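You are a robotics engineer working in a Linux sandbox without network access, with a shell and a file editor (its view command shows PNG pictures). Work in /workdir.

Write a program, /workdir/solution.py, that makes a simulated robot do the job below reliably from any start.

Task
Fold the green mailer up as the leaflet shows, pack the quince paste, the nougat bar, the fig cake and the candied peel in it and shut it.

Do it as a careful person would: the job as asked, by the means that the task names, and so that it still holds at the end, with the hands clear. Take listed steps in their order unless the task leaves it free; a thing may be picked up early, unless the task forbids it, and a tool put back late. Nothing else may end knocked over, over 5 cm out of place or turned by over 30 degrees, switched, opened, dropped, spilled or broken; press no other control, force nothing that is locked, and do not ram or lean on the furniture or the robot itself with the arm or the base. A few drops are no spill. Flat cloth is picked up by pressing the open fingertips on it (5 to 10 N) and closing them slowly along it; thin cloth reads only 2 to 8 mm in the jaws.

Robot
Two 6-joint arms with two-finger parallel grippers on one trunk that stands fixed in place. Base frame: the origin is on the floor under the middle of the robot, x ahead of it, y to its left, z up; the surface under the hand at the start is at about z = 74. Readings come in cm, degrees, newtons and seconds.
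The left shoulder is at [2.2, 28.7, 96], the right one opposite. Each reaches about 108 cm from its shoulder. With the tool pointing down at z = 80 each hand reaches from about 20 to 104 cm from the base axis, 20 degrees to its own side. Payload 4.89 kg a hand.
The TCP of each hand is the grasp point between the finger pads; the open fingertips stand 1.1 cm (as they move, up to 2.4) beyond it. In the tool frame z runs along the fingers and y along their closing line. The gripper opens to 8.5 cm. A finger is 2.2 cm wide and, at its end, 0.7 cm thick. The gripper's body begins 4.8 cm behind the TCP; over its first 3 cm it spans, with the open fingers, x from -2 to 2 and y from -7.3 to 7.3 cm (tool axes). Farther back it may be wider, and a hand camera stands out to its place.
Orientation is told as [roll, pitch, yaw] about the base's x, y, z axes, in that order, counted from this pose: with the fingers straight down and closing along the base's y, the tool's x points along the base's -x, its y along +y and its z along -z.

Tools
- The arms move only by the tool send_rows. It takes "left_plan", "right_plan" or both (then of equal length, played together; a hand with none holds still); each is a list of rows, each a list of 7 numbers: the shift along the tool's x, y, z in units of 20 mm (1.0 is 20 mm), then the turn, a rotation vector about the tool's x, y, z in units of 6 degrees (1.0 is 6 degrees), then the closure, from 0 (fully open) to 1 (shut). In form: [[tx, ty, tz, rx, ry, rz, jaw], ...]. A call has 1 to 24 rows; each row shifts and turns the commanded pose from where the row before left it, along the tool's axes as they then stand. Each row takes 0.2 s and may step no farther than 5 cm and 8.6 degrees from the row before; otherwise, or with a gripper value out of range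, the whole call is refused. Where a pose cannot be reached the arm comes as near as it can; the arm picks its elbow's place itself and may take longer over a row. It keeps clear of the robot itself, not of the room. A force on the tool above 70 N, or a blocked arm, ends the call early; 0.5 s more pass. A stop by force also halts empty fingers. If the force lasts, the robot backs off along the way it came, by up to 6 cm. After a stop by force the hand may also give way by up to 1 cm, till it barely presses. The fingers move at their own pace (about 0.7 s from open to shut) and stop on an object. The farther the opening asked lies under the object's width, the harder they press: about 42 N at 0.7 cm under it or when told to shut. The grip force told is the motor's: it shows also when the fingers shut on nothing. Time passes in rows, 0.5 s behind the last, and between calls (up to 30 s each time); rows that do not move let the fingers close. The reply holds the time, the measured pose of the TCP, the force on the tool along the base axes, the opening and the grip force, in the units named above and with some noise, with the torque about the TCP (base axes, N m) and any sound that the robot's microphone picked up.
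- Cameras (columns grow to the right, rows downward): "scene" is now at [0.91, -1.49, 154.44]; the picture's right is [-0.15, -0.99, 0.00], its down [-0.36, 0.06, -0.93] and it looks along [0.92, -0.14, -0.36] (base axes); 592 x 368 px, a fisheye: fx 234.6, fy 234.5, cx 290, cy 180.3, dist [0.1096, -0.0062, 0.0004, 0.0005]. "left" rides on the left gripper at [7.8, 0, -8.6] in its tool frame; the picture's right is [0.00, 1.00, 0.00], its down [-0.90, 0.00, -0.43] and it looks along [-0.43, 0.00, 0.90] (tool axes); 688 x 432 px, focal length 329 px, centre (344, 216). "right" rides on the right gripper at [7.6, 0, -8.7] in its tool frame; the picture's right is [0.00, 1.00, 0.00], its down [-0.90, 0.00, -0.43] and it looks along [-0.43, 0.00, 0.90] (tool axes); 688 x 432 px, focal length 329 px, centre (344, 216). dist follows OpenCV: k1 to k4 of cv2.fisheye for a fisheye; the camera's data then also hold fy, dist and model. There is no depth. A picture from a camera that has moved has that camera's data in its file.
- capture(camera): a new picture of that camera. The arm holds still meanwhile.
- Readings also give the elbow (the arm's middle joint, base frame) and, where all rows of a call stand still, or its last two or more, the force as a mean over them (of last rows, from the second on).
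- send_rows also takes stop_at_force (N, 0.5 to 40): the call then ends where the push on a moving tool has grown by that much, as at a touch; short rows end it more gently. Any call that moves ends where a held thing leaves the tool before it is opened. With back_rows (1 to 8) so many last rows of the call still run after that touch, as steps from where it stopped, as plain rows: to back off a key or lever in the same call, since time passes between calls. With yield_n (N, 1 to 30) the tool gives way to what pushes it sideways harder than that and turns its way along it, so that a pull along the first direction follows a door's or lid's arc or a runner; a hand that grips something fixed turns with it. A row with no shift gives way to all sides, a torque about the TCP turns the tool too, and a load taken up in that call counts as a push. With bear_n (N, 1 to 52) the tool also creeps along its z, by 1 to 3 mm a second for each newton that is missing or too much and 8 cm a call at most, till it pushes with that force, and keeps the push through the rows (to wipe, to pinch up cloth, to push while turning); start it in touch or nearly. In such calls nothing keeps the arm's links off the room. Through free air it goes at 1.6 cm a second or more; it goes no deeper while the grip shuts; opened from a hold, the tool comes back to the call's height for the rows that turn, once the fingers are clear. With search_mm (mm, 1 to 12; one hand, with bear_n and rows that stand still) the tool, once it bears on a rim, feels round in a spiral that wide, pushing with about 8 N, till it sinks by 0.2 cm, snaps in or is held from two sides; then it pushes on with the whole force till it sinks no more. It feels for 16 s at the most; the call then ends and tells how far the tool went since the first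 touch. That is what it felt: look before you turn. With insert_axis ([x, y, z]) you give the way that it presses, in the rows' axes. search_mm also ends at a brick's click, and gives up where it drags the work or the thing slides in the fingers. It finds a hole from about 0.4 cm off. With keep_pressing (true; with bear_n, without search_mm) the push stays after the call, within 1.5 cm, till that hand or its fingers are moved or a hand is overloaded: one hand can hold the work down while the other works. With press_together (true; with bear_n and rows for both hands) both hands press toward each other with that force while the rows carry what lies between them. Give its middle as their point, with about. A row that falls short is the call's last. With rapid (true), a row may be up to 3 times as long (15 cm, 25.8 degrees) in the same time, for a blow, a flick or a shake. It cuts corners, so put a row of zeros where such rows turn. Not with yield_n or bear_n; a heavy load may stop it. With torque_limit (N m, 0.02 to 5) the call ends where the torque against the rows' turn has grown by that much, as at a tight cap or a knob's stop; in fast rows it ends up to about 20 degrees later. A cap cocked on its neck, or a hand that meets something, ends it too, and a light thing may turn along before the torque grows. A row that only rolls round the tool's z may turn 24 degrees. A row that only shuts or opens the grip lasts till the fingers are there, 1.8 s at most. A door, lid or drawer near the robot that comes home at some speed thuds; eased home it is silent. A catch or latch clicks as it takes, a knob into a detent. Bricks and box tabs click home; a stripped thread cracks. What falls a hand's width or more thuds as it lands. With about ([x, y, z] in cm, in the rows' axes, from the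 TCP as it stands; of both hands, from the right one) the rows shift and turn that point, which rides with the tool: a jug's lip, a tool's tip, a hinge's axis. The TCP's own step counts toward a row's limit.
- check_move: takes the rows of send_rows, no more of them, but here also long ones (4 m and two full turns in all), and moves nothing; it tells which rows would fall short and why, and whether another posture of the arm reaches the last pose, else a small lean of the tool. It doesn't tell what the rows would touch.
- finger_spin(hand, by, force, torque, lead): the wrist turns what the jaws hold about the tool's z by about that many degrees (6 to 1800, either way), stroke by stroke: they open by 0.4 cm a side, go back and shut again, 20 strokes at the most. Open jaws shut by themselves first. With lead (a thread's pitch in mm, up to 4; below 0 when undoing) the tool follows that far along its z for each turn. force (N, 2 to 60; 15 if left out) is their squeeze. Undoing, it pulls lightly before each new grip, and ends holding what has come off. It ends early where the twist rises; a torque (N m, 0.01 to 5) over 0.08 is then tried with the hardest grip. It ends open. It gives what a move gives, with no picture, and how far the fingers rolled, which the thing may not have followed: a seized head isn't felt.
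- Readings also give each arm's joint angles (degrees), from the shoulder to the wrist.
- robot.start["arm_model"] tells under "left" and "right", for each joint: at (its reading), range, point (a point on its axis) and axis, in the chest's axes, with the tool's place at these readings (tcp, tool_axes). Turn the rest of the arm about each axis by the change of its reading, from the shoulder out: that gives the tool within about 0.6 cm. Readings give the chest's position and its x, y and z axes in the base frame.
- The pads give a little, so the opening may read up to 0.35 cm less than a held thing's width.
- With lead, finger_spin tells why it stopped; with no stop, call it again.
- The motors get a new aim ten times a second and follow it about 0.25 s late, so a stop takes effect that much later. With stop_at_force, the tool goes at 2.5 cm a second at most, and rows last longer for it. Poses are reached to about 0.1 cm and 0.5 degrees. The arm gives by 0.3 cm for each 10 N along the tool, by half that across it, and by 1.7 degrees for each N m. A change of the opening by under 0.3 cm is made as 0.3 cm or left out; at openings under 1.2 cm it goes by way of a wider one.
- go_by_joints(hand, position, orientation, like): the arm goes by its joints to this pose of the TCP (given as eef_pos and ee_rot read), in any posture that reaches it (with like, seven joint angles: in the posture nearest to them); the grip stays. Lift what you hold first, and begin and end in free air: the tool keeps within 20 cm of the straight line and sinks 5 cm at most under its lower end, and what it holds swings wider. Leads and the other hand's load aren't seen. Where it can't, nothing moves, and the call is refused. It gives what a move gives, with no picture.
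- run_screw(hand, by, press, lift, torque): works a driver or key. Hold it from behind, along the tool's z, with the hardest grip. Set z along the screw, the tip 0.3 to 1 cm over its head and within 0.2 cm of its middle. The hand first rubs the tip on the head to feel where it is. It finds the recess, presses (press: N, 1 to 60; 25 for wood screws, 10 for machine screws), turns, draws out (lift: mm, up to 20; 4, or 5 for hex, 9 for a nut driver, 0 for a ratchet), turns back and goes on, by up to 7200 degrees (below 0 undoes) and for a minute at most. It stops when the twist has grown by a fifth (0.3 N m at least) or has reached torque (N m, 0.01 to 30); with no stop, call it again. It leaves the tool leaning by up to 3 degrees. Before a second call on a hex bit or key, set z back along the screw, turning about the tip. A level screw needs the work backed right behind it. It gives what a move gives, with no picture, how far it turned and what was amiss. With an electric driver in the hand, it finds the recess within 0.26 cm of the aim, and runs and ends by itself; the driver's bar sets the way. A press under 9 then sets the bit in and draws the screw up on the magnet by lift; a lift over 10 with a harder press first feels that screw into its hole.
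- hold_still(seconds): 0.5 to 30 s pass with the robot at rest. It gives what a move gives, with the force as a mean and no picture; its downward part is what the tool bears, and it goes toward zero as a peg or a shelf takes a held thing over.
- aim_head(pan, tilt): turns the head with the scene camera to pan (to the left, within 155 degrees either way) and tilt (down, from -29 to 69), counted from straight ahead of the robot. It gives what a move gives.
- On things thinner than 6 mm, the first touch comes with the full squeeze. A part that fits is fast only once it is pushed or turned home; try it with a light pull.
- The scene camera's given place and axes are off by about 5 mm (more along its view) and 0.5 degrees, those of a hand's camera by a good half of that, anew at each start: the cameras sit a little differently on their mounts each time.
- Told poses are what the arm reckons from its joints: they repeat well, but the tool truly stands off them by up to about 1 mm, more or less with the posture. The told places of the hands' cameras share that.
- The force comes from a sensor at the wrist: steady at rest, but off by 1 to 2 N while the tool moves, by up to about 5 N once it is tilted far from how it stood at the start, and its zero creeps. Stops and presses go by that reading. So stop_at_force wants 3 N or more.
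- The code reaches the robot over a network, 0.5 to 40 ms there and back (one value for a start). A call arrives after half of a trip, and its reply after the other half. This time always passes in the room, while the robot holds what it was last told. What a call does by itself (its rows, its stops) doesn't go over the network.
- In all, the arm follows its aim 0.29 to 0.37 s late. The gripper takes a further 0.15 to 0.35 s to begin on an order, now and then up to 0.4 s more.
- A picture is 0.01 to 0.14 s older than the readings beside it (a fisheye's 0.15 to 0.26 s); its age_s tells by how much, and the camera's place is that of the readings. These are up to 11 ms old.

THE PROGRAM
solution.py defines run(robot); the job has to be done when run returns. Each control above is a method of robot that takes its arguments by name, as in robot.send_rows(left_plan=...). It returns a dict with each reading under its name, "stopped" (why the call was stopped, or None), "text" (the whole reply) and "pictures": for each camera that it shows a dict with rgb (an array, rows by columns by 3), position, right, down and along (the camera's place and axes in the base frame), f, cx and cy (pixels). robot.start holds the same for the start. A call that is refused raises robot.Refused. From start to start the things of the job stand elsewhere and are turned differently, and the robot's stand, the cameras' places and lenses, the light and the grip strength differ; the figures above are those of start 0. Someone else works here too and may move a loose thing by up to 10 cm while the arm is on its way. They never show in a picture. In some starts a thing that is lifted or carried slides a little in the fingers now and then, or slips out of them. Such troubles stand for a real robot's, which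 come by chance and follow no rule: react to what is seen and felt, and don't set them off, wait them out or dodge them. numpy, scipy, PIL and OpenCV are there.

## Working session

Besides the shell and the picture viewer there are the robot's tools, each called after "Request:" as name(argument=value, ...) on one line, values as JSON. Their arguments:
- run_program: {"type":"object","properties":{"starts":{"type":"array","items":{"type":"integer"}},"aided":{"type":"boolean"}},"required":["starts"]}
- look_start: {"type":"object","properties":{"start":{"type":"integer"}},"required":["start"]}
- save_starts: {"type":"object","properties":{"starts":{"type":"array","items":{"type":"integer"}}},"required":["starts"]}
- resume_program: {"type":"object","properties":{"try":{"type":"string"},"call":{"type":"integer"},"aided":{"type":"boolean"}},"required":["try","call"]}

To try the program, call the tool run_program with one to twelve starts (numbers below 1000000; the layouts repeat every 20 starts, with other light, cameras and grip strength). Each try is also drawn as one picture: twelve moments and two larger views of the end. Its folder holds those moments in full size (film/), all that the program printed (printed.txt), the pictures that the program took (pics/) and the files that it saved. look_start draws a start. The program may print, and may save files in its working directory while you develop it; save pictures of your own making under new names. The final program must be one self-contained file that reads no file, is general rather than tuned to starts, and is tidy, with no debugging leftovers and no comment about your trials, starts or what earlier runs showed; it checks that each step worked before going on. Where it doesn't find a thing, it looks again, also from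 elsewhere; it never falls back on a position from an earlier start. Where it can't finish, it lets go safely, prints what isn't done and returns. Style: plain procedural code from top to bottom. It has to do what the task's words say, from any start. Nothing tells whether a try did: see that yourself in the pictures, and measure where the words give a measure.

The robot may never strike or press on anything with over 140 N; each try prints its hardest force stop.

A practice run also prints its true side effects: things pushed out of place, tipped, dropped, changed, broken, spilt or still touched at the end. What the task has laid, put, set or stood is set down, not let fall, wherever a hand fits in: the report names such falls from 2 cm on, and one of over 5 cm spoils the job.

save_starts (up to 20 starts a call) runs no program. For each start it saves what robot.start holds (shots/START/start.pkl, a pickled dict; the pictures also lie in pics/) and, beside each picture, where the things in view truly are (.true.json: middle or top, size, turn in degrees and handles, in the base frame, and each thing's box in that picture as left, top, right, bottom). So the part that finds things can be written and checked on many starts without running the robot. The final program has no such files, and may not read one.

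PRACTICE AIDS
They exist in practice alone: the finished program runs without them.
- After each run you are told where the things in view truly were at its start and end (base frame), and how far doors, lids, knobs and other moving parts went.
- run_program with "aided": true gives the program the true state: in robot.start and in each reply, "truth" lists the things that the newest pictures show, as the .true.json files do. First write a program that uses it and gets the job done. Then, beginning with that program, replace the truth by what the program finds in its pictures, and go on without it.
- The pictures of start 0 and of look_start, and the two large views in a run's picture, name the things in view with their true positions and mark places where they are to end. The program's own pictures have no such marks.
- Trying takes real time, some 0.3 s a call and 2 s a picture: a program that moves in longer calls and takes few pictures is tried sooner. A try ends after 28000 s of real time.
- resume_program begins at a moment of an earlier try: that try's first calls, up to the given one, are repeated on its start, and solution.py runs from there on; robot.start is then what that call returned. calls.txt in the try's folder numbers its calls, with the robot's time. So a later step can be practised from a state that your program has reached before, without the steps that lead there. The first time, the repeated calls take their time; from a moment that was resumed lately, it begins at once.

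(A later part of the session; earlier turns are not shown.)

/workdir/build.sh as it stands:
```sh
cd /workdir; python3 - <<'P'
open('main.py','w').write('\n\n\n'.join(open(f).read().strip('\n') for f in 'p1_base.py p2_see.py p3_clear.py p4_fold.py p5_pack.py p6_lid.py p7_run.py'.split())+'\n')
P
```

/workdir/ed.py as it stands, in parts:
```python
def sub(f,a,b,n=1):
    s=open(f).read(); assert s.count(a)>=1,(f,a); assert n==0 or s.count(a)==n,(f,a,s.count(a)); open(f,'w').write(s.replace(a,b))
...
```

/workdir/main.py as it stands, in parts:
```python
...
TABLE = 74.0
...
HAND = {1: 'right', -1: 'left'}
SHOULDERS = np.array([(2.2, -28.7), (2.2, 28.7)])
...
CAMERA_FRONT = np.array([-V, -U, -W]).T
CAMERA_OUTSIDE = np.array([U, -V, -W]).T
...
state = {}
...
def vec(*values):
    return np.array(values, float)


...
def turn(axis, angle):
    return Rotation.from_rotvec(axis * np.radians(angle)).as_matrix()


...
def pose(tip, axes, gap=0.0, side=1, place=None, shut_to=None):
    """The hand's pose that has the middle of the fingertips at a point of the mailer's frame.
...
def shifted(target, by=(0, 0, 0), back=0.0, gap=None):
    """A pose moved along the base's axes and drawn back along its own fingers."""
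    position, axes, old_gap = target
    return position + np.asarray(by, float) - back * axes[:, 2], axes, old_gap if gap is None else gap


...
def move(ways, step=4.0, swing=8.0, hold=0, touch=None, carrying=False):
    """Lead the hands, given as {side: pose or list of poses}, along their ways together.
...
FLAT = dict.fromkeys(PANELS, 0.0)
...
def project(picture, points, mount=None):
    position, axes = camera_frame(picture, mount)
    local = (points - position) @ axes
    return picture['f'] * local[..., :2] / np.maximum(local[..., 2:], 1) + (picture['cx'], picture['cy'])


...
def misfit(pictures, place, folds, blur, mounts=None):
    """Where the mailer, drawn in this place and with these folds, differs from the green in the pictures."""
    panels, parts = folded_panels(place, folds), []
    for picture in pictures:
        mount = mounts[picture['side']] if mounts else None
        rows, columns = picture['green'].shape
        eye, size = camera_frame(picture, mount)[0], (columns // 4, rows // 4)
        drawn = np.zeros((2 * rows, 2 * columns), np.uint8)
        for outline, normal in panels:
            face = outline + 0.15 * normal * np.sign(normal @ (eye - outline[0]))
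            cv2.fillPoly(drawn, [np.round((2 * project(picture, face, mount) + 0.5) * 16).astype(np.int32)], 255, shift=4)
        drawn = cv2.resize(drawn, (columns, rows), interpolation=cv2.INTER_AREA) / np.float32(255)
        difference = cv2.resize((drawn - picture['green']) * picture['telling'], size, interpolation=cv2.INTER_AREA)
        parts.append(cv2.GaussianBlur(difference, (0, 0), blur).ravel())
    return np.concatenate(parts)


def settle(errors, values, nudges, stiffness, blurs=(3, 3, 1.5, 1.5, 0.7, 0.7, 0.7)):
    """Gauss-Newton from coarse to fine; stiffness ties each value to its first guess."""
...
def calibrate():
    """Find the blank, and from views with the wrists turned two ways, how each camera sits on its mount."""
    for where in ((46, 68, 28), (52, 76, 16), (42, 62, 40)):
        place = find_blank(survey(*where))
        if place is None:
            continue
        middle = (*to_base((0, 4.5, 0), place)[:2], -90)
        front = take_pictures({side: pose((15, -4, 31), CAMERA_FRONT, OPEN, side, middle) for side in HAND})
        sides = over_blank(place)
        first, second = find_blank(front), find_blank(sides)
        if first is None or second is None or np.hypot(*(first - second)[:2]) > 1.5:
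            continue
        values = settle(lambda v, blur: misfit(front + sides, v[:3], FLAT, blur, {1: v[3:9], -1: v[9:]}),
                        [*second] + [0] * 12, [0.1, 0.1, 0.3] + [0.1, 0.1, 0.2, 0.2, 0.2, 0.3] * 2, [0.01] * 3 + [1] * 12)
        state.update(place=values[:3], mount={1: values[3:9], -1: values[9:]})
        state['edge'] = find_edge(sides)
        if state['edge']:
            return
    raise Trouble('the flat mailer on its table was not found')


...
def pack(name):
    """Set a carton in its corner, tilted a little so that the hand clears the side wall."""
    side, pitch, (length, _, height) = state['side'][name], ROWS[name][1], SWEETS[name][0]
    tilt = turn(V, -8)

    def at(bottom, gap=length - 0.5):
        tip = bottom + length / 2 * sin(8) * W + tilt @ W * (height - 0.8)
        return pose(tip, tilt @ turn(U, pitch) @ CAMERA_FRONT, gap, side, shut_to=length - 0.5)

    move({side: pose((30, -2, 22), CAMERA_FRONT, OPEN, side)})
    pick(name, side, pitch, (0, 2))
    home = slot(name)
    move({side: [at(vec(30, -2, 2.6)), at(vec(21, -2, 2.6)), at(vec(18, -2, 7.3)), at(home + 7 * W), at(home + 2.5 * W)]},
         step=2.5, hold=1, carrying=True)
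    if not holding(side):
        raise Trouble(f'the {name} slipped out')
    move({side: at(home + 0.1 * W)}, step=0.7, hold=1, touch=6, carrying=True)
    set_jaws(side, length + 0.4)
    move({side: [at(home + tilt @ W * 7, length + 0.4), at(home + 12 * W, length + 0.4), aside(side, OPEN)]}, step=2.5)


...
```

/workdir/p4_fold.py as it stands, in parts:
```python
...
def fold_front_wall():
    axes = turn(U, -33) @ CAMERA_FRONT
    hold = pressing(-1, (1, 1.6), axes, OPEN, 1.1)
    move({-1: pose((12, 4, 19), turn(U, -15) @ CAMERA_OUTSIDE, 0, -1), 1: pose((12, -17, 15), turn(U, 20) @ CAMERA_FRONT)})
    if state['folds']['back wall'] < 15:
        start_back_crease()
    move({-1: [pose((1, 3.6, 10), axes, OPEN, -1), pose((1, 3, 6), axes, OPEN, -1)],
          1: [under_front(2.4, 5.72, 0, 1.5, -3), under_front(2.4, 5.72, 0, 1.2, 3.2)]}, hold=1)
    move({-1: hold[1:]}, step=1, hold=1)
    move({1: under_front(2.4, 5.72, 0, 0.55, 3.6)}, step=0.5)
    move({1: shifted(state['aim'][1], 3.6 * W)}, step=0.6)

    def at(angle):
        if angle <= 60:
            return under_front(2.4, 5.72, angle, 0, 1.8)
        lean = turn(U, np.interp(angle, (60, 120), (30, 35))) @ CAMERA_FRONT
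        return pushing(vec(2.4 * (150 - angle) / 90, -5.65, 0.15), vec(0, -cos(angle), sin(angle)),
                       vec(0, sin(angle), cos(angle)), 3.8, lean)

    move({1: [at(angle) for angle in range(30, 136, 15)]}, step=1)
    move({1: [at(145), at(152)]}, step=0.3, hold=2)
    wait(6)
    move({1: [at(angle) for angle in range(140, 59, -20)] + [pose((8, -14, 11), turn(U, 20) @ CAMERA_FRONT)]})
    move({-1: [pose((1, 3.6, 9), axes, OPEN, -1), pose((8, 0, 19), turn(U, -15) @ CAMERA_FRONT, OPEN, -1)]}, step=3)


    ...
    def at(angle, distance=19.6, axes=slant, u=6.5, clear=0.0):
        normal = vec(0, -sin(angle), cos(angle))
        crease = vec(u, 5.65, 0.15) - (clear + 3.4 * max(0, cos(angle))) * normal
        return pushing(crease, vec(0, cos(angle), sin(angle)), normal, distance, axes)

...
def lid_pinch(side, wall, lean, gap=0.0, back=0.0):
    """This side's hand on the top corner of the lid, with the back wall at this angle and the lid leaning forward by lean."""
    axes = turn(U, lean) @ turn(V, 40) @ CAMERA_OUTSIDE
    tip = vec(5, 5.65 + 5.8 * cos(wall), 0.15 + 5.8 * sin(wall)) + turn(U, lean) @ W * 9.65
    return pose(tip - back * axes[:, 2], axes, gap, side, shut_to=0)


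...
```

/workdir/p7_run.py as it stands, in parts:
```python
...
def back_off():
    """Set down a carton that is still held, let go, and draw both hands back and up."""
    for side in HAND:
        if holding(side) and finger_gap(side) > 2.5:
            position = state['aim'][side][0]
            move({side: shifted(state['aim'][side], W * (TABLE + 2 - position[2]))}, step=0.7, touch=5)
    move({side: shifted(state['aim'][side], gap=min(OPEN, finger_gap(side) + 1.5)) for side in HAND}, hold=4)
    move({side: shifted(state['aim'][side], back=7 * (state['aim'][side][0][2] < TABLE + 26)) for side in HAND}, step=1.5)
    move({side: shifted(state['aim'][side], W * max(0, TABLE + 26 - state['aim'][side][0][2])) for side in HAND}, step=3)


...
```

```bash
cd /workdir; cat p3_clear.py; awk 'length>120{print FILENAME":"FNR": "length}' p*.py
```

```text
# ---------------------------------------------------------------- making room

def locate_sweets(names):
    """Survey the table, from other places too if need be, till these cartons are seen."""
    missing = set(names)
    for where in ((46, 68, 28), (54, 76, 42), (44, 66, 16), (58, 82, 28), (50, 72, 52)):
        found = find_sweets(survey(*where))
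        state['sweets'].update(found)
        missing -= set(found)
        if not missing:
            return
    raise Trouble('not found: ' + ', '.join(sorted(missing)))


def on_sweet(name, place, quarter, pitch, gap=None, height=0.0):
    """The jaws on a carton at this place: across its length for an even quarter turn, else across its width."""
    size = SWEETS[name][0]
    squeeze = size[quarter % 2] - 0.5
    return pose((0, 0, size[2] - 0.8 + height), turn(U, pitch) @ CAMERA_FRONT, gap or squeeze,
                place=place + vec(0, 0, 90 * quarter), shut_to=squeeze)


def best_quarter(name, side, quarters):
    """The grip that keeps the fingers off the other cartons and has the hand lean toward its shoulder or outward."""
    place, size = state['sweets'][name], SWEETS[name][0]

    def cost(quarter):
        grip = place + vec(0, 0, 90 * quarter)
        fingers = to_base([(way * (size[quarter % 2] / 2 + 1.5), 0, 0) for way in (1, -1)], grip)[:, :2]
        room = min(np.linalg.norm(fingers - other[:2], axis=1).min()
                   for other_name, other in state['sweets'].items() if other_name != name)
        return abs(wrap(grip[2] + 90 - side * np.interp(place[0], (70, 90), (50, 5)))) + 60 * max(0, 5.2 - room)

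    return min(quarters, key=cost)


def pick(name, side, pitch, quarters):
    """Take a carton after a last look from just above it, and lift it a little. Returns the grip's quarter turn."""
    for _ in range(5):
        place, quarter = state['sweets'][name], best_quarter(name, side, quarters)
        wide = min(OPEN, SWEETS[name][0][quarter % 2] + 1.8)
        over = shifted(on_sweet(name, place, quarter, pitch, OPEN), back=7)
        move({side: [shifted(over, 12 * W), over]}, hold=2)
        seen = find_sweets([capture(side)]).get(name)
        if seen is None:
            move({side: shifted(over, 14 * W)})
            locate_sweets([name])
            continue
        seen[2] = place[2] + wrap(seen[2] - place[2], 180)
        state['sweets'][name] = seen
        if np.hypot(*(seen - place)[:2]) > 1.5 or abs(seen[2] - place[2]) > 10:
            continue
        move({side: shifted(on_sweet(name, seen, quarter, pitch, wide), back=2.5)}, step=2)
        if not move({side: on_sweet(name, seen, quarter, pitch, wide)}, step=1, touch=6):
            move({side: on_sweet(name, seen, quarter, pitch)}, hold=5)
            if holding(side):
                move({side: on_sweet(name, seen, quarter, pitch, height=2.8)}, step=1, carrying=True)
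                return quarter
        let_go(side, wide, back=7)
    raise Trouble(f'the {name} could not be picked up')


def free_of_others(name, spot):
    return all(np.hypot(*(spot[:2] - other[:2])) > 10.5 for key, other in state['sweets'].items() if key != name)


def well_placed(name):
    x, y, _ = place = state['sweets'][name]
    return 34 < -state['side'][name] * y < 58 and x < 82 and free_of_others(name, place)


def set_aside(name):
    """Carry a carton low over the table to a free spot beside the work."""
    side = state['side'][name]
    quarter = pick(name, side, 20, range(4))
    place = state['sweets'][name]
    spots = [vec(x, -side * y, place[2]) for x in np.arange(state['edge'] + 9, 79, 3) for y in range(38, 55, 4)]
    spot = min((spot for spot in spots if free_of_others(name, spot)), key=lambda spot: np.linalg.norm(spot - place))
    move({side: on_sweet(name, spot, quarter, 20, height=2.8)}, step=2.5, hold=1, carrying=True)
    move({side: on_sweet(name, spot, quarter, 20)}, step=0.7, hold=1, touch=5, carrying=True)
    state['sweets'][name] = spot
    let_go(side, SWEETS[name][0][quarter % 2] + 1.4, back=7)
    move({side: shifted(state['aim'][side], 14 * W, gap=OPEN)})


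# Inner corners of the blank's outline, each with the way that it opens. Two shut fingertips that stand on the table
# in a pair of opposite corners slide and turn the blank between them.
CORNER_PAIRS = [(((14.6 * m, -5.7), (m, -1)), ((-u * m, v), (-m, 1))) for m in (1, -1) for u, v in ((14.6, 5.7), (8.7, 21.6))]


def cage(corners, quarter, place, clear=0.25, height=-0.06):
    axes = turn(W, 90 * quarter) @ CAMERA_FRONT
    reach = vec(tip_radius(axes, U), tip_radius(axes, V)) + clear
    return {side: pose((*(corner + opening * reach), height), axes, place=place)
            for side, (corner, opening) in zip(HAND, corners)}


def blank_way(goal, swing, pivot):
    """The blank's places on its way: with its middle to the pivot, round by swing, and to the goal once it faces right."""
    def about(yaw):
        return vec(*(pivot - (turn(W, yaw) @ vec(0, 4.5, 0))[:2]), yaw)

    start = state['place']
    if abs(swing) < 8 and abs(wrap(goal[2] - start[2])) < 8:
        return [start, vec(*goal[:2], start[2] + swing)]
    way = [start] + [about(start[2] + part) for part in np.linspace(0, swing, 9)]
    return way + [vec(*goal[:2], way[-1][2])] * int(abs(wrap(goal[2] - way[-1][2])) < 3)


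def plan_stroke(goal):
    """The way and the pair of corners that turn the blank farthest, with the hands abreast, in reach and on the table."""
    left_over, plans = wrap(goal[2] - state['place'][2]), []
    for limit, inward in product((75, 55, 35, 15), (20, 17, 14, 11)):
        way = blank_way(goal, np.clip(left_over, -limit, limit), vec(state['edge'] + inward, 0))
        quarter = round(wrap(-90 - (way[0][2] + way[-1][2]) / 2) / 90)
        for corners in CORNER_PAIRS + [pair[::-1] for pair in CORNER_PAIRS]:
            tips = np.array([[hand[0][:2] for hand in cage(corners, quarter, place).values()] for place in way])
            span = tips[:, 1] - tips[:, 0]
            skew = np.degrees(np.abs(np.arctan2(span[:, 0], span[:, 1]))).max()
            beyond = max(0, state['edge'] + 0.3 - tips[..., 0].min(), np.linalg.norm(tips - SHOULDERS, axis=2).max() - 92)
            strain = max(0, skew - 50) + 10 * beyond
            plans.append((10 * strain + 0.2 * skew + abs(wrap(goal[2] - way[-1][2])), corners, quarter, way))
    return min(plans, key=lambda plan: plan[0])


def slide_blank(goal):
    _, corners, quarter, way = plan_stroke(goal)

    def hands(*steps):
        return {side: [cage(corners, quarter, *step)[side] for step in steps] for side in HAND}

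    move(hands((way[0], 1.2, 18), (way[0], 1.2, 1.2)), hold=1)
    move(hands((way[0], 1.2), (way[0],)), step=0.7)
    move(hands(*((place,) for place in way[1:])), step=0.8, swing=4, hold=1)
    move(hands((way[-1], 0.9), (way[-1], 0.9, 18)), step=3)
    state['place'] = way[-1]


def place_blank():
    """Bring the blank square to the table's edge, with its front wall standing out over it."""
    goal = vec(state['edge'] + 7.5, 0, -90)
    for _ in range(8):
        place = find_blank(over_blank(state['place']))
        place = find_blank(survey()) if place is None else place
        if place is None:
            raise Trouble('the flat mailer is not to be seen')
        state['place'], off = place, place - goal
        if -0.6 < off[0] < 1.1 and abs(off[1]) < 4 and abs(wrap(off[2])) < 5:
            return
        attempt(slide_blank, goal)
    raise Trouble('the flat mailer could not be slid to the edge of the table')
p2_see.py:105: 122
p2_see.py:257: 122
p3_clear.py:90: 126
p3_clear.py:101: 123
p3_clear.py:113: 122
p3_clear.py:122: 122
p4_fold.py:38: 123
p4_fold.py:222: 126
p5_pack.py:25: 122
p7_run.py:12: 122
p7_run.py:13: 121
```

```bash
cd /workdir; python3 - <<'E'
from ed import *
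sub('p2_see.py','''            cv2.fillPoly(drawn, [np.round((2 * project(picture, face, mount) + 0.5) * 16).astype(np.int32)], 255, shift=4)
''','''            corners = np.round((2 * project(picture, face, mount) + 0.5) * 16).astype(np.int32)
            cv2.fillPoly(drawn, [corners], 255, shift=4)
''')
sub('p2_see.py','''        values = settle(lambda v, blur: misfit(front + sides, v[:3], FLAT, blur, {1: v[3:9], -1: v[9:]}),
                        [*second] + [0] * 12, [0.1, 0.1, 0.3] + [0.1, 0.1, 0.2, 0.2, 0.2, 0.3] * 2, [0.01] * 3 + [1] * 12)
''','''        nudges = [0.1, 0.1, 0.3] + [0.1, 0.1, 0.2, 0.2, 0.2, 0.3] * 2
        values = settle(lambda v, blur: misfit(front + sides, v[:3], FLAT, blur, {1: v[3:9], -1: v[9:]}),
                        [*second] + [0] * 12, nudges, [0.01] * 3 + [1] * 12)
''')
sub('p3_clear.py','''CORNER_PAIRS = [(((14.6 * m, -5.7), (m, -1)), ((-u * m, v), (-m, 1))) for m in (1, -1) for u, v in ((14.6, 5.7), (8.7, 21.6))]''',
'''CORNER_PAIRS = [(((14.6 * side, -5.7), (side, -1)), ((-u * side, v), (-side, 1)))
                for side in (1, -1) for u, v in ((14.6, 5.7), (8.7, 21.6))]''')
sub('p3_clear.py','''"""The blank's places on its way: with its middle to the pivot, round by swing, and to the goal once it faces right."""''',
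'''"""The blank's way: with its middle to the pivot, round by swing, and on to the goal once it faces right."""''')
sub('p3_clear.py','''"""The way and the pair of corners that turn the blank farthest, with the hands abreast, in reach and on the table."""''',
'''"""The way and the corners that turn the blank farthest, with the hands abreast, in reach and on the table."""''')
sub('p3_clear.py','''            beyond = max(0, state['edge'] + 0.3 - tips[..., 0].min(), np.linalg.norm(tips - SHOULDERS, axis=2).max() - 92)
''','''            reach = np.linalg.norm(tips - SHOULDERS, axis=2).max()
            beyond = max(0, state['edge'] + 0.3 - tips[..., 0].min(), reach - 92)
''')
sub('p4_fold.py','''    move({-1: pose((12, 4, 19), turn(U, -15) @ CAMERA_OUTSIDE, 0, -1), 1: pose((12, -17, 15), turn(U, 20) @ CAMERA_FRONT)})
''','''    move({-1: pose((12, 4, 19), turn(U, -15) @ CAMERA_OUTSIDE, 0, -1),
          1: pose((12, -17, 15), turn(U, 20) @ CAMERA_FRONT)})
''')
sub('p4_fold.py','''"""This side's hand on the top corner of the lid, with the back wall at this angle and the lid leaning forward by lean."""''',
'''"""This side's hand on the lid's top corner, for this angle of the back wall and this forward lean of the lid."""''')
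sub('p5_pack.py','''    move({side: [at(vec(30, -2, 2.6)), at(vec(21, -2, 2.6)), at(vec(18, -2, 7.3)), at(home + 7 * W), at(home + 2.5 * W)]},
         step=2.5, hold=1, carrying=True)
''','''    way = [vec(30, -2, 2.6), vec(21, -2, 2.6), vec(18, -2, 7.3), home + 7 * W, home + 2.5 * W]
    move({side: [at(bottom) for bottom in way]}, step=2.5, hold=1, carrying=True)
''')
sub('p7_run.py','''    move({side: shifted(state['aim'][side], back=7 * (state['aim'][side][0][2] < TABLE + 26)) for side in HAND}, step=1.5)
    move({side: shifted(state['aim'][side], W * max(0, TABLE + 26 - state['aim'][side][0][2])) for side in HAND}, step=3)
''','''    clear = TABLE + 26
    move({side: shifted(aim, back=7 * (aim[0][2] < clear)) for side, aim in state['aim'].items()}, step=1.5)
    move({side: shifted(aim, W * max(0, clear - aim[0][2])) for side, aim in state['aim'].items()}, step=3)
''')
E
sh build.sh; awk 'length>120{print FILENAME":"FNR": "length}' p*.py; python3 -m pyflakes main.py 2>&1 | head; python3 -c "import ast;ast.parse(open('main.py').read())"; cat solution.py
```

```text
python3.13: No module named pyflakes
exec(compile(open('/workdir/dev.py').read(),'dev.py','exec'))
```

Request:
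run_program(starts=[222,228,234,236,241,243,245,246,249,250,252,255], aided=true)

```text
start 222: the program ran to its end; ended at 861 s after 408 calls; force stops 0; side effects: none; picture: runs/071_start222/film.png
truly, at the start (base frame, cm): green mailer middle [66.0, -10.1, 74.1], turned -91.0 degrees; quince paste middle [71.8, 21.7, 74.9], turned 14.0 degrees; green mailer inside top [66.4, -10.1, 74.3], turned -91.0 degrees; nougat bar middle [87.4, 9.5, 74.8], turned -157.0 degrees; fig cake middle [55.8, -45.0, 74.9], turned -163.0 degrees; candied peel middle [66.6, -39.1, 74.8], turned -16.0 degrees; green mailer right front ear middle [57.4, -21.9, 74.1], turned to -0.0 degrees (shut 90.0, open 0.0); green mailer left inner wall middle [66.3, 9.1, 74.1], turned to 0.0 degrees (shut 90.0, open 0.0); green mailer right inner wall middle [65.7, -29.2, 74.1], turned to 0.0 degrees (shut 90.0, open 0.0); green mailer left wall top middle [66.3, 5.9, 74.1], turned to 0.0 degrees (shut 90.0, open 0.0); green mailer right wall top middle [65.8, -26.1, 74.1], turned to 0.0 degrees (shut 90.0, open 0.0); green mailer left front ear middle [57.8, 2.0, 74.1], turned to -0.0 degrees (shut 90.0, open 0.0); green mailer right outer wall middle [65.8, -22.8, 74.1], turned to -0.0 degrees (shut 90.0, open 0.0); green mailer left outer wall middle [66.2, 2.7, 74.1], turned to -0.0 degrees (shut 90.0, open 0.0); green mailer front wall middle [57.5, -10.0, 74.1], turned to 0.0 degrees (shut 90.0, open 0.0); green mailer left back ear middle [74.6, 1.8, 74.1], turned to 0.0 degrees (shut 90.0, open 0.0)
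truly, at the end (base frame, cm): green mailer left wall top middle [56.9, 9.6, 79.9], turned to 92.5 degrees (shut 90.0, open 0.0); green mailer right wall top middle [57.6, -9.5, 80.0], turned to 87.5 degrees (shut 90.0, open 0.0); green mailer left lid wing middle [57.0, 8.6, 77.6], turned to 92.6 degrees (shut 90.0, open 0.0); green mailer right lid wing middle [57.5, -8.6, 77.6], turned to 92.2 degrees (shut 90.0, open 0.0); green mailer left outer wall middle [56.9, 9.9, 77.1], turned to 89.5 degrees (shut 90.0, open 0.0); green mailer right outer wall middle [57.6, -9.8, 77.1], turned to 89.5 degrees (shut 90.0, open 0.0); green mailer left inner wall middle [56.9, 9.2, 77.1], turned to 86.8 degrees (shut 90.0, open 0.0); green mailer right inner wall middle [57.5, -9.1, 77.1], turned to 91.8 degrees (shut 90.0, open 0.0); green mailer lid middle [57.3, 0.0, 79.8], turned to 90.8 degrees (shut 90.0, open 0.0); green mailer tuck flap middle [51.9, -0.1, 77.0], turned to 88.8 degrees (shut 90.0, open 0.0); green mailer front wall middle [51.6, -0.1, 77.0], turned to 89.2 degrees (shut 90.0, open 0.0); green mailer back wall middle [62.8, 0.2, 77.1], turned to 91.2 degrees (shut 90.0, open 0.0)
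truly, parts that move: green mailer right front ear turns from 90 (shut) to 0 (open) degrees: -0 at the start, -16.9 to 147.2 on the way, 89.5 at the end; green mailer left inner wall turns from 90 (shut) to 0 (open) degrees: 0 at the start, 0 to 110.6 on the way, 86.8 at the end; green mailer right inner wall turns from 90 (shut) to 0 (open) degrees: 0 at the start, 0 to 109.7 on the way, 91.8 at the end; green mailer left wall top turns from 90 (shut) to 0 (open) degrees: 0 at the start, -0.7 to 94.1 on the way, 92.5 at the end; green mailer right wall top turns from 90 (shut) to 0 (open) degrees: 0 at the start, 0 to 98.7 on the way, 87.5 at the end; green mailer left front ear turns from 90 (shut) to 0 (open) degrees: -0 at the start, -16.9 to 147.3 on the way, 89.5 at the end; green mailer right outer wall turns from 90 (shut) to 0 (open) degrees: -0 at the start, -0 to 90.4 on the way, 89.5 at the end; green mailer left outer wall turns from 90 (shut) to 0 (open) degrees: -0 at the start, -0.1 to 90.4 on the way, 89.5 at the end
The mailer is folded, packed and shut.

start 228: the program ran to its end; ended at 857 s after 400 calls; force stops 0; side effects: none; picture: runs/071_start228/film.png
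truly, at the start (base frame, cm): green mailer middle [62.8, 10.3, 74.1], turned -115.0 degrees; quince paste middle [82.5, 41.5, 74.9], turned 51.0 degrees; green mailer inside top [63.1, 10.1, 74.3], turned -115.0 degrees; nougat bar middle [88.8, 21.8, 74.8], turned 49.0 degrees; fig cake middle [59.5, -25.9, 74.9], turned -89.0 degrees; candied peel middle [78.1, -14.7, 74.8], turned 59.0 degrees; green mailer left inner wall middle [70.7, 27.7, 74.1], turned to 0.0 degrees (shut 90.0, open 0.0); green mailer left wall top middle [69.4, 24.8, 74.1], turned to 0.0 degrees (shut 90.0, open 0.0); green mailer left outer wall middle [68.1, 21.9, 74.1], turned to -0.0 degrees (shut 90.0, open 0.0); green mailer right inner wall middle [54.8, -7.1, 74.1], turned to 0.0 degrees (shut 90.0, open 0.0); green mailer left front ear middle [60.1, 24.7, 74.1], turned to -0.0 degrees (shut 90.0, open 0.0); green mailer right wall top middle [56.1, -4.3, 74.1], turned to 0.0 degrees (shut 90.0, open 0.0); green mailer left back ear middle [75.4, 17.7, 74.1], turned to 0.0 degrees (shut 90.0, open 0.0); green mailer right outer wall middle [57.5, -1.3, 74.1], turned to -0.0 degrees (shut 90.0, open 0.0); green mailer right back ear middle [65.5, -4.1, 74.1], turned to 0.0 degrees (shut 90.0, open 0.0); green mailer right front ear middle [50.1, 2.9, 74.1], turned to -0.0 degrees (shut 90.0, open 0.0)
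truly, at the end (base frame, cm): green mailer left wall top middle [56.7, 9.4, 79.9], turned to 92.5 degrees (shut 90.0, open 0.0); green mailer right wall top middle [57.1, -9.6, 80.0], turned to 88.6 degrees (shut 90.0, open 0.0); green mailer left lid wing middle [56.8, 8.5, 77.6], turned to 92.6 degrees (shut 90.0, open 0.0); green mailer right lid wing middle [57.1, -8.7, 77.6], turned to 93.4 degrees (shut 90.0, open 0.0); green mailer left outer wall middle [56.7, 9.7, 77.1], turned to 89.5 degrees (shut 90.0, open 0.0); green mailer right outer wall middle [57.1, -10.0, 77.1], turned to 89.5 degrees (shut 90.0, open 0.0); green mailer left inner wall middle [56.7, 9.0, 77.1], turned to 86.8 degrees (shut 90.0, open 0.0); green mailer right inner wall middle [57.1, -9.3, 77.1], turned to 90.7 degrees (shut 90.0, open 0.0); green mailer lid middle [56.9, -0.1, 79.8], turned to 90.7 degrees (shut 90.0, open 0.0); green mailer tuck flap middle [51.5, -0.2, 77.0], turned to 88.8 degrees (shut 90.0, open 0.0); green mailer front wall middle [51.2, -0.2, 77.0], turned to 89.2 degrees (shut 90.0, open 0.0); green mailer back wall middle [62.5, 0.0, 77.1], turned to 91.2 degrees (shut 90.0, open 0.0)
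truly, parts that move: green mailer left inner wall turns from 90 (shut) to 0 (open) degrees: 0 at the start, 0 to 111.3 on the way, 86.8 at the end; green mailer left wall top turns from 90 (shut) to 0 (open) degrees: 0 at the start, -0.7 to 98 on the way, 92.5 at the end; green mailer left outer wall turns from 90 (shut) to 0 (open) degrees: -0 at the start, -0 to 90.4 on the way, 89.5 at the end; green mailer right inner wall turns from 90 (shut) to 0 (open) degrees: 0 at the start, 0 to 108.7 on the way, 90.7 at the end; green mailer left front ear turns from 90 (shut) to 0 (open) degrees: -0 at the start, -17.5 to 146.2 on the way, 89.5 at the end; green mailer right wall top turns from 90 (shut) to 0 (open) degrees: 0 at the start, 0 to 99.4 on the way, 88.6 at the end; green mailer left back ear turns from 90 (shut) to 0 (open) degrees: 0 at the start, -49.6 to 146.3 on the way, 89.5 at the end; green mailer right outer wall turns from 90 (shut) to 0 (open) degrees: -0 at the start, -0 to 90.4 on the way, 89.5 at the end
The mailer is folded, packed and shut.

start 234: the program ran to its end; ended at 786 s after 371 calls; force stops 0; side effects: none; picture: runs/071_start234/film.png
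truly, at the start (base frame, cm): green mailer middle [64.2, -10.2, 74.1], turned -93.0 degrees; quince paste middle [66.2, 20.6, 74.9], turned -5.0 degrees; green mailer inside top [64.6, -10.2, 74.3], turned -93.0 degrees; nougat bar middle [76.9, 26.9, 74.8], turned 32.0 degrees; fig cake middle [56.8, -40.3, 74.9], turned -58.0 degrees; candied peel middle [70.7, -44.6, 74.8], turned -123.0 degrees; green mailer right front ear middle [55.1, -21.7, 74.1], turned to -0.0 degrees (shut 90.0, open 0.0); green mailer right inner wall middle [63.1, -29.3, 74.1], turned to 0.0 degrees (shut 90.0, open 0.0); green mailer right wall top middle [63.3, -26.1, 74.1], turned to 0.0 degrees (shut 90.0, open 0.0); green mailer right outer wall middle [63.5, -22.9, 74.1], turned to -0.0 degrees (shut 90.0, open 0.0); green mailer left front ear middle [56.4, 2.3, 74.1], turned to -0.0 degrees (shut 90.0, open 0.0); green mailer left inner wall middle [65.2, 9.0, 74.1], turned to 0.0 degrees (shut 90.0, open 0.0); green mailer left wall top middle [65.1, 5.8, 74.1], turned to 0.0 degrees (shut 90.0, open 0.0); green mailer left outer wall middle [64.9, 2.6, 74.1], turned to -0.0 degrees (shut 90.0, open 0.0); green mailer front wall middle [55.7, -9.7, 74.1], turned to 0.0 degrees (shut 90.0, open 0.0); green mailer right back ear middle [71.9, -22.6, 74.1], turned to 0.0 degrees (shut 90.0, open 0.0)
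truly, at the end (base frame, cm): green mailer left wall top middle [58.7, 9.5, 80.0], turned to 87.1 degrees (shut 90.0, open 0.0); green mailer right wall top middle [59.1, -9.5, 79.9], turned to 92.9 degrees (shut 90.0, open 0.0); green mailer left lid wing middle [58.7, 8.6, 77.6], turned to 92.4 degrees (shut 90.0, open 0.0); green mailer right lid wing middle [59.1, -8.6, 77.6], turned to 92.4 degrees (shut 90.0, open 0.0); green mailer left outer wall middle [58.7, 9.9, 77.1], turned to 89.5 degrees (shut 90.0, open 0.0); green mailer right outer wall middle [59.1, -9.8, 77.1], turned to 89.5 degrees (shut 90.0, open 0.0); green mailer left inner wall middle [58.7, 9.1, 77.1], turned to 92.2 degrees (shut 90.0, open 0.0); green mailer right inner wall middle [59.1, -9.1, 77.1], turned to 86.4 degrees (shut 90.0, open 0.0); green mailer lid middle [58.9, 0.0, 79.7], turned to 91.3 degrees (shut 90.0, open 0.0); green mailer front wall middle [53.2, -0.1, 77.0], turned to 89.3 degrees (shut 90.0, open 0.0); green mailer tuck flap middle [53.5, -0.1, 76.9], turned to 88.3 degrees (shut 90.0, open 0.0); green mailer back wall middle [64.5, 0.1, 77.1], turned to 91.2 degrees (shut 90.0, open 0.0)
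truly, parts that move: green mailer right front ear turns from 90 (shut) to 0 (open) degrees: -0 at the start, -19.4 to 149.4 on the way, 89.5 at the end; green mailer right inner wall turns from 90 (shut) to 0 (open) degrees: 0 at the start, 0 to 109.1 on the way, 86.4 at the end; green mailer right wall top turns from 90 (shut) to 0 (open) degrees: 0 at the start, 0 to 99.6 on the way, 92.9 at the end; green mailer right outer wall turns from 90 (shut) to 0 (open) degrees: -0 at the start, -0 to 90.4 on the way, 89.5 at the end; green mailer left front ear turns from 90 (shut) to 0 (open) degrees: -0 at the start, -19.4 to 146.3 on the way, 89.5 at the end; green mailer left inner wall turns from 90 (shut) to 0 (open) degrees: 0 at the start, 0 to 109.9 on the way, 92.2 at the end; green mailer left wall top turns from 90 (shut) to 0 (open) degrees: 0 at the start, -0.7 to 92.9 on the way, 87.1 at the end; green mailer left outer wall turns from 90 (shut) to 0 (open) degrees: -0 at the start, -0.1 to 90.4 on the way, 89.5 at the end
The mailer is folded, packed and shut.

start 236: the program ran to its end; ended at 859 s after 419 calls; force stops 0; side effects: none; picture: runs/071_start236/film.png
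truly, at the start (base frame, cm): green mailer middle [79.8, -8.4, 74.1], turned 167.0 degrees; quince paste middle [71.3, 32.0, 74.9], turned 125.0 degrees; green mailer inside top [79.7, -8.8, 74.3], turned 167.0 degrees; nougat bar middle [73.3, 23.3, 74.8], turned 149.0 degrees; fig cake middle [62.3, -36.9, 74.9], turned -118.0 degrees; candied peel middle [76.1, -50.3, 74.8], turned 119.0 degrees; green mailer right front ear middle [70.1, 2.5, 74.1], turned to -0.0 degrees (shut 90.0, open 0.0); green mailer right inner wall middle [61.1, -4.0, 74.1], turned to 0.0 degrees (shut 90.0, open 0.0); green mailer right wall top middle [64.2, -4.7, 74.1], turned to 0.0 degrees (shut 90.0, open 0.0); green mailer right lid wing middle [65.3, -22.5, 74.1], turned to 0.0 degrees (shut 90.0, open 0.0); green mailer right outer wall middle [67.4, -5.5, 74.1], turned to -0.0 degrees (shut 90.0, open 0.0); green mailer tuck flap middle [74.0, -32.7, 74.1], turned to -0.0 degrees (shut 90.0, open 0.0); green mailer right back ear middle [66.2, -13.9, 74.1], turned to 0.0 degrees (shut 90.0, open 0.0); green mailer lid middle [75.9, -24.9, 74.1], turned to -0.0 degrees (shut 90.0, open 0.0); green mailer front wall middle [81.7, -0.1, 74.1], turned to 0.0 degrees (shut 90.0, open 0.0); green mailer back wall middle [77.8, -16.8, 74.1], turned to -0.0 degrees (shut 90.0, open 0.0)
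truly, at the end (base frame, cm): green mailer middle [66.5, -1.5, 74.1], turned -96.0 degrees; quince paste middle [68.9, 2.8, 75.2], turned 83.0 degrees; green mailer inside top [66.9, -1.6, 74.3], turned -96.0 degrees; nougat bar middle [64.2, 2.7, 75.1], turned -96.0 degrees; fig cake middle [63.6, -5.4, 75.2], turned -96.0 degrees; candied peel middle [68.6, -5.7, 75.1], turned 85.0 degrees; green mailer right lid wing middle [65.7, -10.1, 82.2], turned to 92.0 degrees (shut 90.0, open 0.0); green mailer tuck flap middle [61.6, -1.0, 87.9], turned to 29.8 degrees (shut 90.0, open 0.0); green mailer left lid wing middle [67.5, 7.0, 82.1], turned to 92.5 degrees (shut 90.0, open 0.0); green mailer right wall top middle [65.4, -11.0, 80.0], turned to 89.8 degrees (shut 90.0, open 0.0); green mailer left wall top middle [67.5, 8.0, 80.0], turned to 88.2 degrees (shut 90.0, open 0.0); green mailer lid middle [68.1, -1.7, 83.7], turned to 48.0 degrees (shut 90.0, open 0.0); green mailer right outer wall middle [65.4, -11.3, 77.1], turned to 89.5 degrees (shut 90.0, open 0.0); green mailer left outer wall middle [67.5, 8.3, 77.1], turned to 89.5 degrees (shut 90.0, open 0.0); green mailer front wall middle [60.9, -0.9, 77.0], turned to 90.7 degrees (shut 90.0, open 0.0); green mailer back wall middle [72.1, -2.1, 77.1], turned to 89.6 degrees (shut 90.0, open 0.0)
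truly, parts that move: green mailer right front ear turns from 90 (shut) to 0 (open) degrees: -0 at the start, -18.1 to 148.7 on the way, 89.5 at the end; green mailer right inner wall turns from 90 (shut) to 0 (open) degrees: 0 at the start, 0 to 109.5 on the way, 89.5 at the end; green mailer right wall top turns from 90 (shut) to 0 (open) degrees: 0 at the start, -0.1 to 99.4 on the way, 89.8 at the end; green mailer right lid wing turns from 90 (shut) to 0 (open) degrees: 0 at the start, 0 to 156.8 on the way, 92 at the end; green mailer right outer wall turns from 90 (shut) to 0 (open) degrees: -0 at the start, -0 to 90.4 on the way, 89.5 at the end; green mailer tuck flap turns from 90 (shut) to 0 (open) degrees: -0 at the start, -1.9 to 121.9 on the way, 29.8 at the end; green mailer right back ear turns from 90 (shut) to 0 (open) degrees: 0 at the start, -53.6 to 147.1 on the way, 89.5 at the end; green mailer lid turns from 90 (shut) to 0 (open) degrees: -0 at the start, -37.4 to 91.5 on the way, 48 at the end
Backing off: the fingers met something over the front wall
Backing off: the fingers met something over the front wall
Not done: shut it (not folded as it should be: lid).

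start 241: the program ran to its end; ended at 807 s after 382 calls; force stops 0; side effects: none; picture: runs/071_start241/film.png
truly, at the start (base frame, cm): green mailer middle [67.0, -7.7, 74.1], turned -78.0 degrees; quince paste middle [69.3, 25.6, 74.9], turned 55.0 degrees; green mailer inside top [67.4, -7.7, 74.3], turned -78.0 degrees; nougat bar middle [80.4, 18.0, 74.8], turned 112.0 degrees; fig cake middle [87.9, -33.1, 74.9], turned 2.0 degrees; candied peel middle [76.5, -56.7, 74.8], turned -39.0 degrees; green mailer left inner wall middle [63.0, 11.0, 74.1], turned to 0.0 degrees (shut 90.0, open 0.0); green mailer left front ear middle [56.2, 2.2, 74.1], turned to -0.0 degrees (shut 90.0, open 0.0); green mailer left wall top middle [63.6, 7.9, 74.1], turned to 0.0 degrees (shut 90.0, open 0.0); green mailer left outer wall middle [64.3, 4.7, 74.1], turned to -0.0 degrees (shut 90.0, open 0.0); green mailer left back ear middle [72.7, 5.7, 74.1], turned to 0.0 degrees (shut 90.0, open 0.0); green mailer right front ear middle [61.3, -21.2, 74.1], turned to -0.0 degrees (shut 90.0, open 0.0); green mailer front wall middle [58.7, -9.5, 74.1], turned to 0.0 degrees (shut 90.0, open 0.0); green mailer right outer wall middle [69.7, -20.2, 74.1], turned to -0.0 degrees (shut 90.0, open 0.0); green mailer right wall top middle [70.4, -23.4, 74.1], turned to 0.0 degrees (shut 90.0, open 0.0); green mailer right inner wall middle [71.0, -26.5, 74.1], turned to 0.0 degrees (shut 90.0, open 0.0)
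truly, at the end (base frame, cm): green mailer left wall top middle [63.8, 9.3, 80.0], turned to 90.4 degrees (shut 90.0, open 0.0); green mailer right wall top middle [63.1, -9.7, 80.0], turned to 89.7 degrees (shut 90.0, open 0.0); green mailer left lid wing middle [63.8, 8.4, 77.6], turned to 91.9 degrees (shut 90.0, open 0.0); green mailer right lid wing middle [63.1, -8.8, 77.6], turned to 93.3 degrees (shut 90.0, open 0.0); green mailer left outer wall middle [63.8, 9.6, 77.1], turned to 89.5 degrees (shut 90.0, open 0.0); green mailer right outer wall middle [63.1, -10.1, 77.1], turned to 89.5 degrees (shut 90.0, open 0.0); green mailer left inner wall middle [63.7, 8.9, 77.1], turned to 88.9 degrees (shut 90.0, open 0.0); green mailer right inner wall middle [63.1, -9.4, 77.1], turned to 89.6 degrees (shut 90.0, open 0.0); green mailer lid middle [63.4, -0.2, 79.7], turned to 91.1 degrees (shut 90.0, open 0.0); green mailer front wall middle [57.7, 0.0, 77.0], turned to 89.1 degrees (shut 90.0, open 0.0); green mailer tuck flap middle [58.0, 0.0, 76.9], turned to 88.4 degrees (shut 90.0, open 0.0); green mailer back wall middle [69.0, -0.4, 77.1], turned to 91.3 degrees (shut 90.0, open 0.0)
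truly, parts that move: green mailer left inner wall turns from 90 (shut) to 0 (open) degrees: 0 at the start, 0 to 109.8 on the way, 88.9 at the end; green mailer left front ear turns from 90 (shut) to 0 (open) degrees: -0 at the start, -23.3 to 147 on the way, 89.5 at the end; green mailer left wall top turns from 90 (shut) to 0 (open) degrees: 0 at the start, -0.7 to 96.8 on the way, 90.4 at the end; green mailer left outer wall turns from 90 (shut) to 0 (open) degrees: -0 at the start, -0 to 90.4 on the way, 89.5 at the end; green mailer left back ear turns from 90 (shut) to 0 (open) degrees: 0 at the start, -51.1 to 146 on the way, 89.5 at the end; green mailer right front ear turns from 90 (shut) to 0 (open) degrees: -0 at the start, -23.3 to 149.3 on the way, 89.5 at the end; green mailer front wall turns from 90 (shut) to 0 (open) degrees: 0 at the start, 0 to 144.7 on the way, 89.1 at the end; green mailer right outer wall turns from 90 (shut) to 0 (open) degrees: -0 at the start, -0 to 90.4 on the way, 89.5 at the end
The mailer is folded, packed and shut.

start 243: the program ran to its end; ended at 888 s after 412 calls; force stops 0; side effects: none; picture: runs/071_start243/film.png
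truly, at the start (base frame, cm): green mailer middle [70.7, -9.6, 74.1], turned -98.0 degrees; quince paste middle [75.2, 21.1, 74.9], turned 39.0 degrees; green mailer inside top [71.1, -9.6, 74.3], turned -98.0 degrees; nougat bar middle [63.7, 29.6, 74.8], turned -138.0 degrees; fig cake middle [59.0, -34.9, 74.9], turned -1.0 degrees; candied peel middle [71.8, -39.4, 74.8], turned 150.0 degrees; green mailer right inner wall middle [67.9, -28.5, 74.1], turned to 0.0 degrees (shut 90.0, open 0.0); green mailer right wall top middle [68.3, -25.4, 74.1], turned to 0.0 degrees (shut 90.0, open 0.0); green mailer right outer wall middle [68.8, -22.2, 74.1], turned to -0.0 degrees (shut 90.0, open 0.0); green mailer right front ear middle [60.6, -20.2, 74.1], turned to -0.0 degrees (shut 90.0, open 0.0); green mailer right back ear middle [77.3, -22.7, 74.1], turned to 0.0 degrees (shut 90.0, open 0.0); green mailer front wall middle [62.3, -8.3, 74.1], turned to 0.0 degrees (shut 90.0, open 0.0); green mailer right lid wing middle [86.0, -22.8, 74.1], turned to 0.0 degrees (shut 90.0, open 0.0); green mailer left inner wall middle [73.5, 9.4, 74.1], turned to 0.0 degrees (shut 90.0, open 0.0); green mailer back wall middle [79.2, -10.8, 74.1], turned to -0.0 degrees (shut 90.0, open 0.0); green mailer left front ear middle [64.1, 3.5, 74.1], turned to -0.0 degrees (shut 90.0, open 0.0)
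truly, at the end (base frame, cm): green mailer left wall top middle [62.9, 9.3, 80.0], turned to 87.1 degrees (shut 90.0, open 0.0); green mailer right wall top middle [62.6, -9.7, 80.0], turned to 89.7 degrees (shut 90.0, open 0.0); green mailer left lid wing middle [62.9, 8.4, 77.6], turned to 92.9 degrees (shut 90.0, open 0.0); green mailer right lid wing middle [62.7, -8.9, 77.6], turned to 91.3 degrees (shut 90.0, open 0.0); green mailer left outer wall middle [62.9, 9.6, 77.1], turned to 89.5 degrees (shut 90.0, open 0.0); green mailer right outer wall middle [62.6, -10.1, 77.1], turned to 89.5 degrees (shut 90.0, open 0.0); green mailer left inner wall middle [62.9, 8.9, 77.1], turned to 92.2 degrees (shut 90.0, open 0.0); green mailer right inner wall middle [62.7, -9.4, 77.1], turned to 89.6 degrees (shut 90.0, open 0.0); green mailer lid middle [62.8, -0.2, 79.7], turned to 91.1 degrees (shut 90.0, open 0.0); green mailer front wall middle [57.1, -0.1, 77.0], turned to 89.3 degrees (shut 90.0, open 0.0); green mailer tuck flap middle [57.4, -0.2, 77.0], turned to 88.5 degrees (shut 90.0, open 0.0); green mailer back wall middle [68.4, -0.3, 77.1], turned to 91.1 degrees (shut 90.0, open 0.0)
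truly, parts that move: green mailer right inner wall turns from 90 (shut) to 0 (open) degrees: 0 at the start, 0 to 109.2 on the way, 89.6 at the end; green mailer right wall top turns from 90 (shut) to 0 (open) degrees: 0 at the start, 0 to 99 on the way, 89.7 at the end; green mailer right outer wall turns from 90 (shut) to 0 (open) degrees: -0 at the start, -0 to 90.4 on the way, 89.5 at the end; green mailer right front ear turns from 90 (shut) to 0 (open) degrees: -0 at the start, -18.8 to 147 on the way, 89.5 at the end; green mailer right back ear turns from 90 (shut) to 0 (open) degrees: 0 at the start, -48.7 to 145 on the way, 89.5 at the end; green mailer front wall turns from 90 (shut) to 0 (open) degrees: 0 at the start, 0 to 143.1 on the way, 89.3 at the end; green mailer right lid wing turns from 90 (shut) to 0 (open) degrees: 0 at the start, 0 to 155.3 on the way, 91.3 at the end; green mailer left inner wall turns from 90 (shut) to 0 (open) degrees: 0 at the start, 0 to 111.4 on the way, 92.2 at the end
Backing off: stopped in row 17 (left hand): the held thing left the tool; the commanded pose is now the measured one
The mailer is folded, packed and shut.

start 245: the program ran to its end; ended at 819 s after 397 calls; force stops 0; side effects: none; picture: runs/071_start245/film.png
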